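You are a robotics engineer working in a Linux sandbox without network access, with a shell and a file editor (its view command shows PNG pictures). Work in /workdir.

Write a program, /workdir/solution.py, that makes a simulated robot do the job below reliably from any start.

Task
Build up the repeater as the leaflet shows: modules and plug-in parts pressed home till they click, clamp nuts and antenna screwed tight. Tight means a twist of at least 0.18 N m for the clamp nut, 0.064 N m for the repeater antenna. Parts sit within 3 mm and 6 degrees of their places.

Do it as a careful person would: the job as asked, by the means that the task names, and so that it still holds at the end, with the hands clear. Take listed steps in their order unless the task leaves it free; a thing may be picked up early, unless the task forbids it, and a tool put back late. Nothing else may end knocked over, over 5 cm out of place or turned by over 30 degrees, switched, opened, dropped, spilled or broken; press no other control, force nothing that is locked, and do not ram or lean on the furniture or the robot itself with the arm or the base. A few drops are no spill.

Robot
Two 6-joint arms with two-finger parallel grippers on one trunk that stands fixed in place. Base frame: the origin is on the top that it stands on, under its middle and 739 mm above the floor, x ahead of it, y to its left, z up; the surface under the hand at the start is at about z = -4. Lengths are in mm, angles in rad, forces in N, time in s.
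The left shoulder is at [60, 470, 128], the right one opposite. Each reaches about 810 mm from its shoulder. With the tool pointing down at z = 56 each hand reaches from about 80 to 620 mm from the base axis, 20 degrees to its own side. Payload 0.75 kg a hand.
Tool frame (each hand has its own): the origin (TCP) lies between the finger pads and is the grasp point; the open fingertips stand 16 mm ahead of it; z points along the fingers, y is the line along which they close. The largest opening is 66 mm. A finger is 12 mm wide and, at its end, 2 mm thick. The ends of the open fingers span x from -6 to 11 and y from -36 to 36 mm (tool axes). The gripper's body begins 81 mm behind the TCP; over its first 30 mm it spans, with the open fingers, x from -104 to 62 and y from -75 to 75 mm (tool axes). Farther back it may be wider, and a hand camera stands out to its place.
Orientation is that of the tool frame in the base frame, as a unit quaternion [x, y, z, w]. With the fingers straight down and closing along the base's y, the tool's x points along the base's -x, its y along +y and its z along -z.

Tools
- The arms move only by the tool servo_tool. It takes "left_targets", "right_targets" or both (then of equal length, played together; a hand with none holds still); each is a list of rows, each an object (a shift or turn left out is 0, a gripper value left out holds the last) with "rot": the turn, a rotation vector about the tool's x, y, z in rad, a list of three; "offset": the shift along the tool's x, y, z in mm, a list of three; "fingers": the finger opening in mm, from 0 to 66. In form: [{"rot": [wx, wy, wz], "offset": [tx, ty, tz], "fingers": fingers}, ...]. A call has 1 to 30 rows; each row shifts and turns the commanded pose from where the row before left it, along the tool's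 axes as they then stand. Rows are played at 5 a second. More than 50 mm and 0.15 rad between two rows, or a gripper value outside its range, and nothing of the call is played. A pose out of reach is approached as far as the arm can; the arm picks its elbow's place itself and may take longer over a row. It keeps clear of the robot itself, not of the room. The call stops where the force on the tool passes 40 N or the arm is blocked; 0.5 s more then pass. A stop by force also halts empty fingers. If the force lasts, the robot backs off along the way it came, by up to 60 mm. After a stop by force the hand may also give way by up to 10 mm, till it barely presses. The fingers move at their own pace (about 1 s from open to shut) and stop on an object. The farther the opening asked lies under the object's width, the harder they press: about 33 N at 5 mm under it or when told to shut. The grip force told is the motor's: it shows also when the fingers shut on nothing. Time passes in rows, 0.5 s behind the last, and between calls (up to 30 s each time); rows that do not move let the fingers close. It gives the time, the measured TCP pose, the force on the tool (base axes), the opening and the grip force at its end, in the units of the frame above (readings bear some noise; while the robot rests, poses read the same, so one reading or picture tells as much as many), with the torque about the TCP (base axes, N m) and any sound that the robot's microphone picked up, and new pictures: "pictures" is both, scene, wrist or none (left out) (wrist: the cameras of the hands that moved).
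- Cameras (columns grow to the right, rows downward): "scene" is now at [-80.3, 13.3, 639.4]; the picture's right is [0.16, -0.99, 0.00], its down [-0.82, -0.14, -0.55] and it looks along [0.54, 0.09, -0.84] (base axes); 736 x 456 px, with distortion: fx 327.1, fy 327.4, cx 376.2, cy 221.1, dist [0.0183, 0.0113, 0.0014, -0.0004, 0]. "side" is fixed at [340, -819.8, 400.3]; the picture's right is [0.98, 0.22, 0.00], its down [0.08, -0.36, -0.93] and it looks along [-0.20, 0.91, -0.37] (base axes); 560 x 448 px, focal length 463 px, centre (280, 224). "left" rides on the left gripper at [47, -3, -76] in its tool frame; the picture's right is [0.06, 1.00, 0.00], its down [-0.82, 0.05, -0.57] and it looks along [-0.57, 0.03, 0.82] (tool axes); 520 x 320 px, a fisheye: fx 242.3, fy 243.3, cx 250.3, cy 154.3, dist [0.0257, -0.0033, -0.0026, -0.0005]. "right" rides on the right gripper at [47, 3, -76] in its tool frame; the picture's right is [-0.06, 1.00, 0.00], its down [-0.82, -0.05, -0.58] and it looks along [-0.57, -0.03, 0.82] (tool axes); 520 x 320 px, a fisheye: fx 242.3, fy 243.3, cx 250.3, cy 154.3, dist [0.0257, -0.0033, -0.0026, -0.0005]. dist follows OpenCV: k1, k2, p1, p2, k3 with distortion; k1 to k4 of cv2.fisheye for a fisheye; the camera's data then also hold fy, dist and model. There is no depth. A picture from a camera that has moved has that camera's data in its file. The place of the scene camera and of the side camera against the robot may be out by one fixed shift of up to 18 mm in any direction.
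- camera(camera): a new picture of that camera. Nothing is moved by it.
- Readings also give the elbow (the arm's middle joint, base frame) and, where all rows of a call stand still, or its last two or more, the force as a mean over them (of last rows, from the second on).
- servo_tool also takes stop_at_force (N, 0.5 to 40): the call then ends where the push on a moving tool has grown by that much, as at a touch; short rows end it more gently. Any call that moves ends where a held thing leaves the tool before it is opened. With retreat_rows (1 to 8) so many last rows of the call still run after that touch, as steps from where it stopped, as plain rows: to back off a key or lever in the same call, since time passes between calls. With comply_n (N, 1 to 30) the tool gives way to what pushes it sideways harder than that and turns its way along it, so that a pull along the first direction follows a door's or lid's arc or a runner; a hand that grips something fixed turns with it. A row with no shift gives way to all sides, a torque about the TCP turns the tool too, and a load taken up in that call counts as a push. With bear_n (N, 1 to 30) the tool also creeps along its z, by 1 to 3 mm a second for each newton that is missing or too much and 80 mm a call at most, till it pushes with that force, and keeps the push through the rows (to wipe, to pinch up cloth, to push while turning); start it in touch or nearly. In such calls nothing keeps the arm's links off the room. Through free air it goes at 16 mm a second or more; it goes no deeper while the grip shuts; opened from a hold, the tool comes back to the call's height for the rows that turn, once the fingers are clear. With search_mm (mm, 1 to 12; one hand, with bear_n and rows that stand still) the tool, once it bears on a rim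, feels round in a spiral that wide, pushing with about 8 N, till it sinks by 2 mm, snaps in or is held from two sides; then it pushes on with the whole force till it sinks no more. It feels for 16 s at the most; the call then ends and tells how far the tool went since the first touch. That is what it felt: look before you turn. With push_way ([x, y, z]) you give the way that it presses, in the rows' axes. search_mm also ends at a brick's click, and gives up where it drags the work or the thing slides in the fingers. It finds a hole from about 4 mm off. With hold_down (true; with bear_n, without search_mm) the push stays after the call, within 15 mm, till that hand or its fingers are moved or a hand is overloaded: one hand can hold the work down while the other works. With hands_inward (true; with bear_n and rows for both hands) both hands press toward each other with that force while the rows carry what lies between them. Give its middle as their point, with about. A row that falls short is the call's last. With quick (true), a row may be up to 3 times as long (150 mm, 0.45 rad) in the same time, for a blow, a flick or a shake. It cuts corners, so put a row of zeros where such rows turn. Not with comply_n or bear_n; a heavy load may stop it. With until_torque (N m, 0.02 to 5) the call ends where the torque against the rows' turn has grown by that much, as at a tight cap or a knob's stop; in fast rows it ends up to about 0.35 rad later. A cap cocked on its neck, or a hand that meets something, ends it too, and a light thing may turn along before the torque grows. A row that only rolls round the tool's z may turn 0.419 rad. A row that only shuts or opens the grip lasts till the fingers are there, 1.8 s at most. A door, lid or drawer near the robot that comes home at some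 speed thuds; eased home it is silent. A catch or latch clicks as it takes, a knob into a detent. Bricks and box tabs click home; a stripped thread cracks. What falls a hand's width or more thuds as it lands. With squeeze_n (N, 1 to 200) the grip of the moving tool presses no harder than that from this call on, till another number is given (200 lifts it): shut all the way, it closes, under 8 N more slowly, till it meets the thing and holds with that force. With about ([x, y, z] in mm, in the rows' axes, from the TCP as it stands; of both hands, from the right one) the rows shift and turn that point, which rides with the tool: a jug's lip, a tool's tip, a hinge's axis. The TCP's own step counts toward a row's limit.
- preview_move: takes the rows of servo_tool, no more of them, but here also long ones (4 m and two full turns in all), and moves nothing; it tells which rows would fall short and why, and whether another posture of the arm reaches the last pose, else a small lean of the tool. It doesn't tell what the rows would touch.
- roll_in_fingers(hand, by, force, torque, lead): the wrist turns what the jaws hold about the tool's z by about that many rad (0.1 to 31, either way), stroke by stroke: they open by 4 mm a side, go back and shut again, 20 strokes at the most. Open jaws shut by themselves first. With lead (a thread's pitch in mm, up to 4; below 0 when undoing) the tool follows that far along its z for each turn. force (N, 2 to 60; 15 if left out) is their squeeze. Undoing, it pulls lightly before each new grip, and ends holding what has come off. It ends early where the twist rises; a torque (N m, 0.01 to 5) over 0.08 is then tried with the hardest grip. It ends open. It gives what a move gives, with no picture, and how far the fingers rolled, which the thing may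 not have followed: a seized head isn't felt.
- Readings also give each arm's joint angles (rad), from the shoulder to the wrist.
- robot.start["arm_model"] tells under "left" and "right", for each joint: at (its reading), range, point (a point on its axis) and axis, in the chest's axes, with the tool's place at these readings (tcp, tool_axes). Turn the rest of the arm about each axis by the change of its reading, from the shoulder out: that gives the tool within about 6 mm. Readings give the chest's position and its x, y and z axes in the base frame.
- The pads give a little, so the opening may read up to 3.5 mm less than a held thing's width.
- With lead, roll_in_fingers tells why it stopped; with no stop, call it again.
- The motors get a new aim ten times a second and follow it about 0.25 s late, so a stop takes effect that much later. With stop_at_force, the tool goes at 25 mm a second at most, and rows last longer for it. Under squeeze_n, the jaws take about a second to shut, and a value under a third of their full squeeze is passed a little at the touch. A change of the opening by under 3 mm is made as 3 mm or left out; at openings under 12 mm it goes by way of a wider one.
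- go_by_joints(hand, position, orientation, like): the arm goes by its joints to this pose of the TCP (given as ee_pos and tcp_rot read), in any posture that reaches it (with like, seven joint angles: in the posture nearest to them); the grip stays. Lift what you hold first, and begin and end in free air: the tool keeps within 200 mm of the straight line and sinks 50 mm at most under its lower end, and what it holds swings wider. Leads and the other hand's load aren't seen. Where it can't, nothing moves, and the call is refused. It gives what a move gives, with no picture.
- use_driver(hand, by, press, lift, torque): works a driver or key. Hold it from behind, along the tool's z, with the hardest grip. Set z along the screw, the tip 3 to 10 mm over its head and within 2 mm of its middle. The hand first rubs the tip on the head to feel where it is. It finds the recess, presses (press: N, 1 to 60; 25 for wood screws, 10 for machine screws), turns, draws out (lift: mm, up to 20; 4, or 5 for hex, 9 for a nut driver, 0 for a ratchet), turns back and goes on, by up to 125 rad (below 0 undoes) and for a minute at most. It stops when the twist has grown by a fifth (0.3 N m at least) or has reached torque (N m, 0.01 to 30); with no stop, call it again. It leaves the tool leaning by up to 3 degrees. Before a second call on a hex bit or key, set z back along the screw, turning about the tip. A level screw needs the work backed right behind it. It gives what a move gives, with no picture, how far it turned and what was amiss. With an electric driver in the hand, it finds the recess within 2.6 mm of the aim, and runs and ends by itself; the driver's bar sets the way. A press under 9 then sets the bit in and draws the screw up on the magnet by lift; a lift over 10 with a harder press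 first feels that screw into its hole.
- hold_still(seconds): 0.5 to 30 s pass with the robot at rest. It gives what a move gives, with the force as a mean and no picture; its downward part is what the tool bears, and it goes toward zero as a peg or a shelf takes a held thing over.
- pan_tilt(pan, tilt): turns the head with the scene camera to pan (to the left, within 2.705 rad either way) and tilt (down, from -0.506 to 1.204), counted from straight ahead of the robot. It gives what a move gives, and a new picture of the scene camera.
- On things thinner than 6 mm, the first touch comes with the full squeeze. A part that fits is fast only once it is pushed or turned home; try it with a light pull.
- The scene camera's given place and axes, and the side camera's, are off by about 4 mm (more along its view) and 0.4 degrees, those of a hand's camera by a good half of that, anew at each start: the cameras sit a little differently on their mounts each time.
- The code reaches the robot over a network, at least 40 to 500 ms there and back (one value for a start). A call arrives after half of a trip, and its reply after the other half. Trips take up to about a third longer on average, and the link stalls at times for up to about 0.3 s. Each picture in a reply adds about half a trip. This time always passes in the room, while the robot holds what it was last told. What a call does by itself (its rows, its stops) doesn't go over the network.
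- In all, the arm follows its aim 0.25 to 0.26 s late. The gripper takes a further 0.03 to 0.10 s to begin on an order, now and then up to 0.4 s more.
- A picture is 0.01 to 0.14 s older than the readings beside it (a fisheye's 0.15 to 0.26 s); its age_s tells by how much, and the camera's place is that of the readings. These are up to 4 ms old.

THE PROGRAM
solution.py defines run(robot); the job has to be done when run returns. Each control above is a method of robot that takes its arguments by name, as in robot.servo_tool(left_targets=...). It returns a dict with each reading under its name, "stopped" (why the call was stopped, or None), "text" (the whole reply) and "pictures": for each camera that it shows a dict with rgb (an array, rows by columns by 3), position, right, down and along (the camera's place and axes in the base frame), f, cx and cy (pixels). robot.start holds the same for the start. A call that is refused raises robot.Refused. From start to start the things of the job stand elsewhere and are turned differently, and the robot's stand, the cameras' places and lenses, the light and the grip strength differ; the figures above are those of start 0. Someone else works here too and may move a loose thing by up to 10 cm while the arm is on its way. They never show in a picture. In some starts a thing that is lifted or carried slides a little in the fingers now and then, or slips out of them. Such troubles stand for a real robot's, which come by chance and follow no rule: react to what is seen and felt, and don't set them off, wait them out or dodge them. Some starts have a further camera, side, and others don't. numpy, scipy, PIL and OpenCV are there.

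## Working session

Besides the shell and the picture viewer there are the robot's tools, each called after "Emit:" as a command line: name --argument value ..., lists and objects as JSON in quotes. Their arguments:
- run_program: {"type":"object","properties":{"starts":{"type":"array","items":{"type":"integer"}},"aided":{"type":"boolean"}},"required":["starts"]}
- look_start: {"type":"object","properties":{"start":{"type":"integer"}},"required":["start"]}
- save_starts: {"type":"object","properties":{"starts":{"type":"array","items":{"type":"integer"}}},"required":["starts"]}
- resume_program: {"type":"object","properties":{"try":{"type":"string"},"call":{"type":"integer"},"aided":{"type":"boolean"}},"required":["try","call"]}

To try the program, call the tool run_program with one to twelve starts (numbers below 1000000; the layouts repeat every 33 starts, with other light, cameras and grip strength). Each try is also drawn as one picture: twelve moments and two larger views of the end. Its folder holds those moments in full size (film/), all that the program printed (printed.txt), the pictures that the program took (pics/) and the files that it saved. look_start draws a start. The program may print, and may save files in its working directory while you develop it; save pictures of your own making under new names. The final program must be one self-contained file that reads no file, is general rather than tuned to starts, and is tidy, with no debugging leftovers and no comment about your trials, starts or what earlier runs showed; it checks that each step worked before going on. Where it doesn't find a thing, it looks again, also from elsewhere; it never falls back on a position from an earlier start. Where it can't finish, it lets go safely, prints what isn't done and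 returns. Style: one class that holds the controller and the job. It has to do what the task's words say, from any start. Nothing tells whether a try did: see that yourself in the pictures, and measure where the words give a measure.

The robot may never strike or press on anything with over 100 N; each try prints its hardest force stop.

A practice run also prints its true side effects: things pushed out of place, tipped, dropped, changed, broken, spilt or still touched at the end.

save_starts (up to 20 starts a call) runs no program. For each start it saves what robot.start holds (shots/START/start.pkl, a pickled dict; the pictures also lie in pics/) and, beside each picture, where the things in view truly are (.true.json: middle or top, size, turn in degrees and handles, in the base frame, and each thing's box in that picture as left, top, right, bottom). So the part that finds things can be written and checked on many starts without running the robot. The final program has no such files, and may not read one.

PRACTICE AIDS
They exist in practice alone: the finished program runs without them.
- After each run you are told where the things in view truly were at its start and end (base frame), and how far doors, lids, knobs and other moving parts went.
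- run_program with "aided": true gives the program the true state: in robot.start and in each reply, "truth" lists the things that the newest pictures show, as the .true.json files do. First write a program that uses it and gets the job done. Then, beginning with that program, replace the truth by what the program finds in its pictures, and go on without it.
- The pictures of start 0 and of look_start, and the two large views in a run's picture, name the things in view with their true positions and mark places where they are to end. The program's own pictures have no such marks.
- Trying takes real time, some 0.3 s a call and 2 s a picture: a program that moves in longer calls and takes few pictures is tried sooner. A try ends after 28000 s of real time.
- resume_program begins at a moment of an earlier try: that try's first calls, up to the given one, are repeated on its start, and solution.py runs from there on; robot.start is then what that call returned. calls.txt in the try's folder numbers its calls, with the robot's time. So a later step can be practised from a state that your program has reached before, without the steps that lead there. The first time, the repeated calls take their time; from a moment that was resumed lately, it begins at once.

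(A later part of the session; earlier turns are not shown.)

View /workdir/v/a.png

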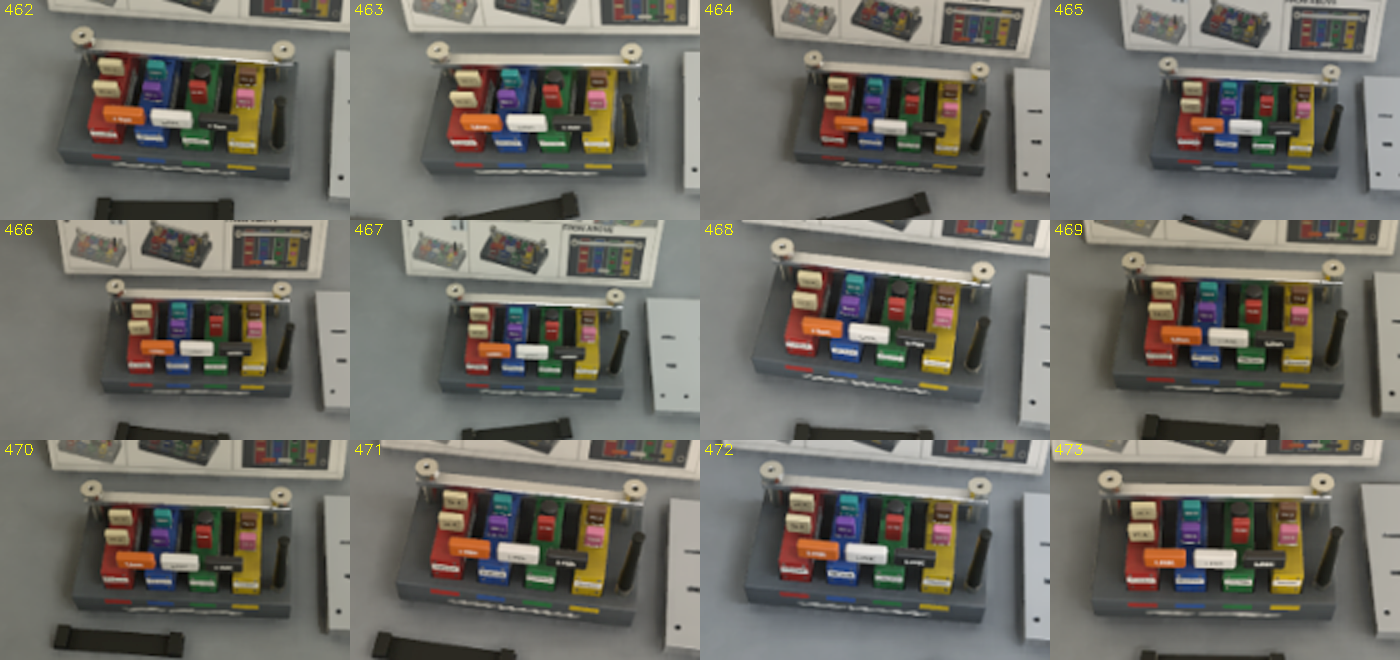

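View /workdir/runs/039_start470/film.png

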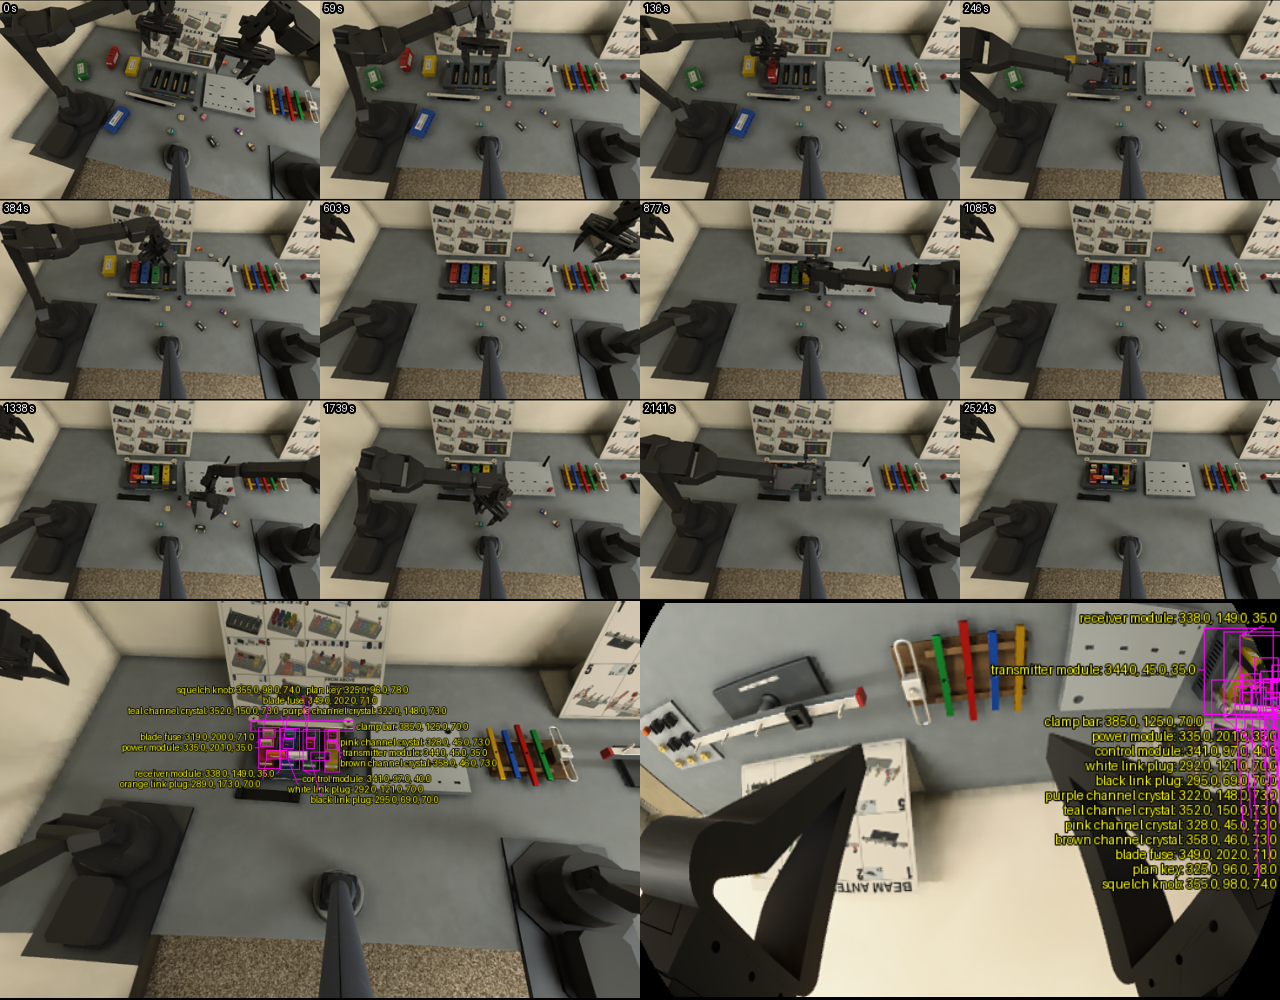

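```bash
cd /workdir; grep -n "force on the tool" runs/038_start430/dbg.txt | cut -c1-200; cat dev/t44.py; cd dev; python t44.py 038_start430 158 166; grep -n -A42 "def plan_drag" ../src/p7_plan.py
```

```text
164:#163 570    servo_tool: stopped in row 5 (left hand): the force on the tool passed i | stopped in row 5 (left hand): the force on the tool passed its limit at 40 N (the readings are from after the
165:#163 570 MISHAP transmitter module the force on the tool passed its limit at 
574:#736 2186    servo_tool: stopped in row 3 (right hand): the force on the tool passed  | the right tool went since the first touch: [0.1, 0.5, -0.3] / stopped in row 3 (right hand): the force on th
from bench import *
run=sys.argv[1];L=[x for x in readlog(run) if 'refused' not in x[2]];a,b=map(int,sys.argv[2:4]);j=job_at(run,a)
for n in range(a,b+1):
    j.reading=r=L[n][2];h='left' if 'left_targets' in L[n][1] or L[n][1].get('hand')=='left' else 'right';T=j.tool(h);rows=L[n][1].get(h+'_targets',[])
    print(n,h,len(rows),'cmd',(T[:3,:3]@sum((np.array(x.get('offset',[0,0,0])) for x in rows),np.zeros(3))).round(1),'at',T[:3,3].round(1),j.joints(h).round(3)[:3],r[h+'_contact_force'],j.opening(h))
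158 left 16 cmd [  8.5 -50.5 -15.3] at [200.8 384.8 114.3] [-0.96 -0.29  2.38] [-2.2, 4.7, -1.3] 65.9
159 left 25 cmd [ 47.4  56.1 -65.1] at [227.2 474.3  73.9] [ 0.03 -0.42  2.53] [0.0, 0.9, 3.4] 4.8
160 left 5 cmd [  0.4   1.6 -17.6] at [225.9 474.7  57.8] [ 0.03 -0.39  2.57] [1.5, 0.7, 3.2] 4.8
161 left 4 cmd [ 0.8  0.6 -9.1] at [225.5 474.7  49.2] [ 0.03 -0.37  2.59] [0.6, -0.5, 4.1] 4.8
162 left 5 cmd [-2.8  0.2 -6.2] at [225.2 475.3  45.8] [ 0.03 -0.36  2.6 ] [-2.2, 0.1, 18.0] 5.1
163 left 10 cmd [32.9  7.6  3.9] at [229.4 476.7  45.8] [ 0.04 -0.33  2.57] [-0.9, 0.1, -1.4] 4.8
164 left 2 cmd [2.5 0.  2.4] at [229.3 476.5  46.1] [ 0.04 -0.33  2.57] [1.2, 1.4, -2.6] 4.8
165 left 2 cmd [0. 0. 0.] at [229.3 476.3  46. ] [ 0.04 -0.33  2.57] [2.9, 0.1, -2.8] 8.0
166 left 9 cmd [ 3.9 -3.2 51.2] at [235.9 475.9  96.3] [ 0.03 -0.43  2.45] [0.2, 0.4, -5.2] 8.0
104:    def plan_drag(self, part):
105-        """A touch that drags the part along a free, straight way to where more grasps reach it."""
106-        yaws, lengths = np.arange(0, 360, 20) * DEG + heading(self.bench()[:2, 0]), np.arange(0, 121, 5)
107-        ways = lengths[:, None, None] * turn("z", yaws)[:, :3, 0]
108-        poses = shift(*np.moveaxis(ways, -1, 0)) @ part.pose
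109-        room = clearance(balls_at(shift(z=4) @ poses, part.balls), self.bodies(part), 1.0)
110-        ends = (np.minimum.accumulate(room) > room[0] - 1.5) & (lengths[:, None] % 30 == 0) & (lengths[:, None] > 0)
111-        ends[ends] = [not unsound(part, pose, self.hiders(part)) for pose in poses[ends]]
112-        costs = self.grasp_costs(part, (poses[ends][:, None] @ part.twins).reshape(-1, 4, 4), part.grasps.costs < 0.4, PICK_GAPE)
113-        counts = np.isfinite(costs).sum((1, 2)).reshape(-1, len(part.twins)).sum(1)
114-        spare = clearance(balls_at(poses[ends], part.balls), self.bodies(part)[1:], 40.0)
115-        body, longest = part.model.boxes[0], part.pose[:3, part.size.argmax()] * part.size.max()
116-        points = place(part.pose, part.middle if part.kind == "antenna" else body.mean(0)) + np.outer((0, -0.2, 0.2), longest)
117-        width = 5.0 * (min((body[1] - body[0])[abs(part.pose[2, :3]) < 0.8]) > 17)
118-        for way in ways[ends][np.argsort(norm(ways[ends]) / 300 - spare / 100 - counts / counts.max(initial=1))][:8]:
119-            for point in on_top(points - 2 * unit(way), [(part.model, part.pose)]):
120-                touch = self.plan_touch(part, part.pose, point, way, width) if np.isfinite(point[2]) else None
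121-                if touch:
122-                    return touch
123-        raise RuntimeError("the fingers can't get at it")
```

```bash
cd /workdir && cat src/p6_class.py
```

```text
# ---------------------------------------------------------------- the job

# What the pictures calibrate: the joints' zeros, the cameras' mounts and the places of bench, chassis and tray.
ZEROS = {"left": slice(0, 6), "right": slice(6, 12)}
MOUNTS = {"left": slice(12, 18), "right": slice(18, 24)}
BENCH_PLACE, CHASSIS_PLACE, TRAY_PLACE = slice(24, 28), slice(28, 31), slice(31, 34)
FIRST_DOUBT = np.r_[[0.012, 0.012, 0.012, 0.035, 0.035, 0.035] * 2, [2, 2, 2, 0.004, 0.004, 0.004] * 2,
                    12, 12, 6, 0.04, 7, 7, 0.03, 0.1, 0.1, 0.001]
DRIFT = np.r_[[0.0003] * 12, [0.03, 0.03, 0.03, 0.0001, 0.0001, 0.0001] * 2,
              0.02, 0.02, 0.02, 0, 0.15, 0.15, 0.001, 0.1, 0.1, 0.0005]
SHOVE = np.array([12, 12, 0.06])
OPEN, PICK_GAPE, SEAT_GAPE = 66.0, 12.0, 3.0
REGRASP, ATTEMPTS, UNCLEAR = 4.0, 8, 0.4
LEVER = np.array([1, 1, 1, 150, 150, 150])
# How far below the rim of its seat a part is aimed as it lands, and with what push.
LANDINGS = {**dict.fromkeys(PLUGS, (6, 7)), "module": (6, 1), "bar": (6, 1), "nut": (2, 1), "antenna": (7, 2)}
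TORQUES, PITCH, STROKE = {"nut": 0.18, "antenna": 0.064}, 1.0, 5.3
# Points of the bench that each hand looks at in a survey, and its bearing in degrees.
OUTLOOKS = {"right": [(330, -150, 0), (150, 30, 180), (300, 160, 120), (390, 240, 40), (420, 10, 90)],
            "left": [(60, -150, 0), (20, 80, 180), (-60, 0, -90), (-150, -140, -90), (-280, 80, -60), (-450, 0, 0)]}


class RepeaterJob:
    """Drives the robot and builds the repeater."""

    def __init__(self, robot):
        self.robot, self.reading = robot, robot.start
        self.state, self.doubt = np.zeros(len(FIRST_DOUBT)), np.diag(FIRST_DOUBT ** 2)
        self.aims = dict.fromkeys(HANDS)
        self.senses = {hand: np.zeros(6) for hand in HANDS}
        self.push, self.clicked, self.jolted = 0.0, False, set()
        self.goals, self.mounts, self.dice = {}, {}, np.random.default_rng(0)
        self.parts, self.pads = kit(), []
        self.held = self.grip = self.busy = None
        self.grips, self.shares = [], []

    # ------------------------------------------------------------ where things are

    def read_pose(self, hand):
        return pose_of(self.reading[f"{hand}_ee_pos"], Rotation.from_quat(self.reading[f"{hand}_tcp_rot"]).as_matrix())

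    def joints(self, hand):
        return joints_for(hand, self.read_pose(hand)) + self.state[ZEROS[hand]]

    def tool(self, hand):
        return tool_at(hand, self.joints(hand))

    def opening(self, hand):
        return self.reading[f"{hand}_grip_width"]

    def bench(self, state=None):
        x, y, z, yaw = (self.state if state is None else state)[BENCH_PLACE]
        return shift(x, y, z) @ turn("z", yaw)

    def chassis(self, state=None):
        x, y, yaw = (self.state if state is None else state)[CHASSIS_PLACE]
        return self.bench(state) @ shift(x, y) @ turn("z", yaw)

    def tray(self, state=None):
        x, y, yaw = (self.state if state is None else state)[TRAY_PLACE]
        return self.bench(state) @ shift(*TRAY_AT + (x, y, 0)) @ turn("z", yaw) @ shift(*-TRAY_AT)

    def bodies(self, without=None):
        """Everything that stands in the way, as (model, pose) pairs."""
        # An arm's base is as far ahead of its given place as the tool is of its reading.
        leads = [(tool_at(hand, PARKED + self.state[ZEROS[hand]]) - tool_at(hand, PARKED))[0, 3] for hand in HANDS]
        bench, bases = self.bench(), [(shape, shift(lead) @ pose) for (shape, pose), lead in zip(ARM_BASES, np.repeat(leads, 2))]
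        fixed = [(TABLE, bench), (TRAY, self.tray()), (ROOM, bench), (OTHER_KIT, bench), (CHASSIS, self.chassis()),
                 (LEAFLET, bench @ LEAFLET_AT), (STAND, np.eye(4)), *bases, *self.pads]
        return fixed + [(part.model, part.pose) for part in self.parts
                        if part.pose is not None and part is not without and part is not self.held]

    def hiders(self, without=None):
        """What may hide things from a camera, as (model, pose) pairs."""
        return [(CHASSIS, self.chassis()), (TRAY, self.tray()), (TABLE, shift(z=-3) @ self.bench()),
                *((shape, shift(z=-3) @ pose) for shape, pose in self.pads)] + [
            (part.model, part.pose) for part in self.parts if part.pose is not None and part is not without]

    def own_room(self, hand, joints, width):
        """How much nearer to the arm's base the robot, which goes by its readings, would let the hand come."""
        tools = tool_at(hand, joints - self.state[ZEROS[hand]])
        return clearance(balls_at(tools, np.r_[HAND_BALLS, finger_balls(width)]), ARM_BASES, 40.0) - 10

    def room_at(self, hand, joints, width, bodies):
        """How much room the arm has at each of these joint angles; less than none where it would pick another posture."""
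        _, fore, tool = arm_frames(hand, joints)
        balls = [balls_at(tool, np.r_[HAND_BALLS, finger_balls(width)]), balls_at(fore, FOREARM_BALLS)]
        if self.held:
            balls.append(balls_at(tool @ self.grip, self.held.balls))
        room = np.minimum(clearance(np.concatenate(balls, -2), bodies), self.own_room(hand, joints, width))
        return np.where(abs(joints_for(hand, tool) - joints).max(-1) < 0.01, room, -99)

    # ------------------------------------------------------------ moving

    def play(self, hand, path, fingers=None, push=0.0, **options):
        """Moves along true joint angles, one row each, and ends pushing down with about this force."""
        if self.aims[hand] is None:
            self.take_aim(hand)
        rows = []
        for goal, self.push in zip(path, np.linspace(self.push, push, len(path) + 1)[1:]):
            self.senses[hand] = np.clip(self.senses[hand] + (goal - self.goals[hand]) / 0.0007, -1, 1)
            self.goals[hand] = goal
            for pose in between(self.aims[hand], self.aim_for(hand, goal), 49, 0.148):
                step = step_of(inverse(self.aims[hand]) @ pose)
                if norm(step[:3]) < 0.6 and norm(step[3:]) < 0.006:
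                    rows.append({})
                else:
                    rows.append({"offset": step[:3].tolist(), "rot": step[3:].tolist()})
                    self.aims[hand] = pose
        if fingers is not None:
            rows[0]["fingers"] = float(fingers)
        chunks = np.array_split(rows, (len(rows) + 29) // 30)
        for chunk in chunks:
            extra = options if chunk is chunks[-1] else {**options, "pictures": "none"}
            self.command("servo_tool", **{f"{hand}_targets": list(chunk)}, **extra)
            if self.reading["stopped"]:
                raise RuntimeError(self.reading["stopped"])
            if "out of reach" in self.reading["text"]:
                self.jolted.add(hand)
                if norm(self.lag(hand) * LEVER) > 10 + push:
                    self.take_aim(hand)
                    raise RuntimeError("out of reach")

    def command(self, control, **arguments):
        """Calls a control and keeps its reply. After a stop the commanded poses are the measured ones."""
        self.reading = getattr(self.robot, control)(**arguments)
        self.clicked |= any("heard" in line and ("snap" in line or "click" in line)
                            for line in self.reading["text"].splitlines())
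        if self.reading["stopped"]:
            self.push, self.jolted = 0.0, set(HANDS)
            for hand in HANDS:
                self.aims[hand], self.goals[hand] = self.read_pose(hand), self.joints(hand)

    def aim_for(self, hand, goal):
        """The pose to command so that the joints, with their sag and friction, come to the goal."""
        sag = sag_of(hand, goal, self.push)
        trail = (FRICTION + FRICTION_SHARE * abs(sag)) * self.senses[hand]
        return tool_at(hand, goal - self.state[ZEROS[hand]] - sag + trail)

    def take_aim(self, hand):
        """Sets the commanded pose, from which rows count, to a known one."""
        self.goals[hand], self.senses[hand] = self.joints(hand), np.zeros(6)
        aim = self.aims[hand] = self.aim_for(hand, self.goals[hand])
        self.jolted.discard(hand)
        self.command("go_by_joints", hand=hand, position=aim[:3, 3].tolist(), like=list(self.reading[f"{hand}_joint angles"]),
                     orientation=Rotation.from_matrix(aim[:3, :3]).as_quat().tolist())

    def lag(self, hand):
        """The step from the tool's goal to where it is."""
        return difference(self.tool(hand), tool_at(hand, self.goals[hand]))

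    def trim(self, hand):
        """Learns from where a move through free air ended."""
        lag = self.lag(hand)
        self.aims[hand] = nudged(self.aims[hand], lag * np.clip(norm(lag * LEVER) / 7, 0.3, 0.9))
        if norm(lag * LEVER) > 9:
            self.jolted.add(hand)

    def settle(self, hand):
        """Brings the tool nearer to its goal, from a little above it, if it has come to rest off it."""
        goal = tool_at(hand, self.goals[hand])
        for _ in range(2):
            if 2.5 < norm(self.lag(hand)[:3]) < 10:
                above = shift(z=7 + max(self.lag(hand)[2], 0)) @ goal
                self.glide(hand, shift(z=8) @ above, 5)
                self.glide(hand, above, 2, 2)
                self.trim(hand)
                self.glide(hand, goal, 1.5, 2)
        if norm(self.lag(hand)[:3]) > 5:
            raise RuntimeError("the fingers are blocked")

    def route(self, hand, goal, widths):
        """The shortest path of joint angles to the goal that is free at each of these openings of the fingers."""
        if joint_room(goal) < -0.1:
            raise RuntimeError("out of reach")
        tools, bodies = tool_at(hand, np.array([self.joints(hand), goal])), self.bodies()
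        ends = joints_for(hand, tools)
        rooms = {width: self.room_at(hand, ends, width, bodies) for width in np.rint(widths)}

        def free(start, end):
            dense = np.linspace(start, end, 2 * len(joint_path(start, end)) + 1)
            away = norm(tool_at(hand, dense)[:, None, :3, 3] - tools[:, :3, 3])
            return all((self.room_at(hand, dense, width, bodies) >= np.minimum((room - 1.5 + 0.15 * away).min(1), 15)).all()
                       for width, room in rooms.items())

        scatter = self.dice.random((3, 150, 6))
        near = ends[0] + scatter[0] * (goal - ends[0]) + scatter[1] - 0.5 + scatter[2, :, :1] * (0, -0.7, 0, 0, 0, 0)
        near = np.vstack([joints_for(hand, shift(z=z) @ tools) for z in (40, 90, 160)] + [PARKED, near])
        near = np.clip(near, JOINTS_LOW, JOINTS_HIGH)
        stops = np.r_[ends, near[self.room_at(hand, near, max(widths), bodies) > 8]]
        lengths, tested = rows_for(stops[:, None] - stops) + 3, set()
        for _ in range(400):
            before, way = csgraph.dijkstra(lengths, indices=1, return_predecessors=True)[1], [0]
            if before[0] < 0:
                break
            while way[-1] != 1:
                way.append(before[way[-1]])
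            legs = list(zip(way, way[1:]))
            blocked = [(a, b) for a, b in legs if (a, b) not in tested and not free(stops[a], stops[b])]
            if not blocked:
                return np.vstack([[*joint_path(stops[a], stops[b]), stops[b]] for a, b in legs])
            tested.update(legs)
            for a, b in blocked:
                lengths[a, b] = lengths[b, a] = 0
        raise RuntimeError("no free way for the arm")

    def travel(self, hand, goal, **options):
        """Takes a hand to these joint angles, after the other one has made room."""
        if self.busy != hand:
            self.park()
        self.busy = hand
        if hand in self.jolted:
            self.take_aim(hand)
        widths = self.opening(hand), options.get("fingers", self.opening(hand))
        path = np.r_[self.route(hand, goal, widths), [goal]]
        # The fingers wait till they have room to move.
        wait = np.argmax(self.room_at(hand, path, widths[1], self.bodies()) > 2) * ("fingers" in options)
        if wait:
            self.play(hand, path[:wait])
        self.play(hand, path[wait:], **options)
        self.trim(hand)

    def glide(self, hand, pose, stride=12, rests=0, **options):
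        """Moves the tool straight to a pose, by the stride in each row."""
        path = joints_for(hand, between(tool_at(hand, self.goals[hand]), pose, stride))
        if joint_room(path).min() < -0.1:
            raise RuntimeError("out of reach")
        self.play(hand, [*path] + [path[-1]] * rests, **options)

    def relax(self, hand, push=0.0, goal=None, **options):
        """Lets the arm rest without strain where it is, or at joint angles nearby."""
        self.goals[hand], self.senses[hand] = self.joints(hand) if goal is None else goal, np.zeros(6)
        self.play(hand, [self.goals[hand]] * 2, push=push, **options)

    def fingers(self, hand, width, **options):
        self.command("servo_tool", **{f"{hand}_targets": [{"fingers": float(width)}, {}]}, **options)

    # ------------------------------------------------------------ seeing

    def camera_of(self, view, state, jitter=np.zeros(6)):
        """The true pose of a view's camera by a calibration."""
        if view.hand is None:
            return nudged(view.given, jitter)
        tool = tool_at(view.hand, view.joints + state[ZEROS[view.hand]] + jitter)
        return tool @ nudged(self.mounts[view.hand], state[MOUNTS[view.hand]])

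    def last_view(self, camera):
        """The view of the last reply, with the robot's own parts marked as not clear."""
        view = make_view(self.reading["pictures"][camera])
        view.hand, view.given = camera if camera in HANDS else None, view.pose
        if view.hand:
            view.joints = joints_for(camera, self.read_pose(camera))
            view.pose = self.camera_of(view, self.state)
            if self.held:
                self.held.pose = self.tool(camera) @ self.grip
            corners = place(inverse(view.pose) @ self.tool(camera), finger_corners(self.opening(camera), FINGER[:, 0]))
            cover(view, np.concatenate([corners[:, 1:], corners[:, :-1]], 2).reshape(-1, 8, 3), 3)
        return view

    def register(self, view, tries=3):
        """Finds the view's true pose by the chassis and the tray, and learns from it."""
        size = len(self.state)
        self.doubt = self.doubt + np.diag(DRIFT ** 2)
        jitter = (0.0008 + 0.08 * stretch(view.joints), 0.0008) if view.hand else (7, 0.007)
        root = np.diag(np.r_[np.zeros(size), np.repeat(jitter, 3)])
        root[:size, :size] = np.linalg.cholesky(self.doubt)
        hiders = self.hiders()
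        modules = [(part, self.hiders(part)) for part in self.parts if part.seated and part.kind == "module"]

        def sights_at(x):
            state = self.state + x[:size]
            camera, chassis = self.camera_of(view, state, x[size:]), self.chassis(state)
            return [sight_of(view, CHASSIS, chassis, camera, hiders[1:]),
                    sight_of(view, TRAY, self.tray(state), camera, hiders[:1] + hiders[2:]),
                    *(sight_of(view, part.model, chassis @ part.seat, camera, others) for part, others in modules)]

        result = fit(sights_at, root, tries)
        for own, sights in ((CHASSIS_PLACE, np.arange(len(modules) + 2) != 1), (TRAY_PLACE, [1])):
            if view.hand and result.found[sights].sum() < 0.5 * result.sought[sights].sum() - 5:
                shoved = fit(sights_at, np.c_[root, np.eye(len(root))[:, own] * SHOVE], tries)
                result = shoved if shoved.share > result.share + 0.1 else result
        good = result.share > 0.55 and result.found.sum() > 40
        if good:
            tray, self.state, self.doubt = self.tray(), self.state + result.x[:size], result.cov[:size, :size]
            view.pose = self.camera_of(view, self.state, result.x[size:])
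            for part in self.parts:
                if part.seated:
                    part.pose = self.chassis() @ part.seat
                elif part.pose is not None and np.isfinite(on_top(place(part.pose, part.middle[None]), [(TRAY, tray)])).all():
                    part.pose = self.tray() @ inverse(tray) @ part.pose
        return good

    def find_mounts(self):
        """Finds where each hand's camera sits by the fingers in its first picture."""
        for hand in HANDS:
            view = make_view(self.reading["pictures"][hand])
            self.mounts[hand] = inverse(self.read_pose(hand)) @ view.pose
            fingers, own = fingers_model(self.opening(hand)), MOUNTS[hand]
            result, mount = max(((fit(lambda x: [sight_of(view, fingers, np.eye(4), nudged(mount, x))], FIRST_DOUBT[own], 4), mount)
                                 for mount in self.mounts[hand] @ shift(z=np.arange(-9, 13, 3))),
                                key=lambda pair: pair[0].share - 0.004 * pair[0].strain ** 2)
            if result.share > 0.6:
                self.mounts[hand], self.state[own], self.doubt[own, own] = mount, result.x, result.cov

    def find_bench(self, view):
        """Finds the dark chassis beside the light tray."""
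        x, y = np.meshgrid(np.arange(-160, 441, 4), np.arange(-120, 121, 4))
        pattern = np.float32((abs(x - TRAY_AT[0]) < 120) & (abs(y - TRAY_AT[1]) < 105)) - 0.4 * ((abs(x) < 135) & (abs(y) < 75))
        xs, ys, guesses = np.arange(-700, 900, 4), np.arange(0, 760, 4), []
        for yaw in np.arange(-120, -59, 3) * DEG:
            frame = shift(z=20) @ turn("z", yaw)
            scores = cv2.matchTemplate(plan_of(view, frame, xs, ys)[0].mean(2), np.float32(pattern), cv2.TM_CCOEFF_NORMED)
            guesses += [(scores[j, i], *place(frame, at(xs[i] + 160, ys[j] + 120, -25)), yaw)
                        for j, i in np.argwhere(scores == ndimage.maximum_filter(scores, 15))]
        for _, *self.state[BENCH_PLACE] in sorted(guesses, reverse=True)[:25]:
            if self.register(view, 6):
                return True
        self.state[BENCH_PLACE] = 0
        return False

    def park(self):
        """Takes the arms out of the way."""
        for hand in HANDS:
            if hand not in self.goals:
                start = self.joints(hand)
                raised = start - (0, 0.2, 0, 0, 0, 0)
                self.play(hand, np.r_[joint_path(start, raised), joint_path(raised, PARKED)], fingers=OPEN)
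        if self.busy:
            self.travel(self.busy, PARKED, fingers=OPEN)
            self.busy = None

    def look_at(self, hands, point, distance, side=EZ, bearing=None, without=None):
        """Takes a picture of a point, from as near to the given side as an arm can; None if none can."""
        yaw, pitch, roll, farther = (a.ravel() for a in np.meshgrid(
            np.arange(0, 360, 20) * DEG, np.arange(-72, 49, 12) * DEG, (-0.4, 0, 0.4), (0, 40, 90)))
        gaze, reach = at(-np.sin(20 * DEG), 0, np.cos(20 * DEG)), distance + farther
        poses = shift(*point) @ turn("z", yaw) @ turn("y", np.pi - pitch) @ turn("x", roll)
        sides = -poses[:, :3, :3] @ gaze
        poses = poses @ shift(*-(HAND_CAMERA + np.outer(reach, gaze)).T)
        rays = point + sides[:, None] * np.linspace(15, reach, 20).T[..., None]
        sight = clearance(np.concatenate([rays, 0 * rays[..., :1]], -1), self.bodies(without), 10.0)
        cost = (8 * norm(sides - unit(side)) + abs(roll) + 0.04 * farther - 0.4 * sight
                + (0 if bearing is None else abs(wrap(yaw - bearing))))
        options, bodies = [], self.bodies()
        for hand in hands:
            joints = joints_for(hand, poses)
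            costs = (cost + 0.3 * abs(joints - self.joints(hand)).sum(1) + 12 * stretch(joints)
                     + 0.01 * norm(point - SHOULDERS[hand]))
            order = [k for k in np.argsort(costs) if sight[k] > 2 and joint_room(joints[k]) > 0]
            for batch in np.array_split(order, len(order) // 60 + 1) if order else ():
                good = batch[self.room_at(hand, joints[batch], OPEN, bodies) > 18]
                if len(good):
                    options.append((costs[good[0]], hand, joints[good[0]]))
                    break
        if not options:
            return None
        _, hand, joints = min(options)
        self.travel(hand, joints, fingers=OPEN, pictures="wrist")
        view = self.last_view(hand)
        self.register(view)
        return view
```

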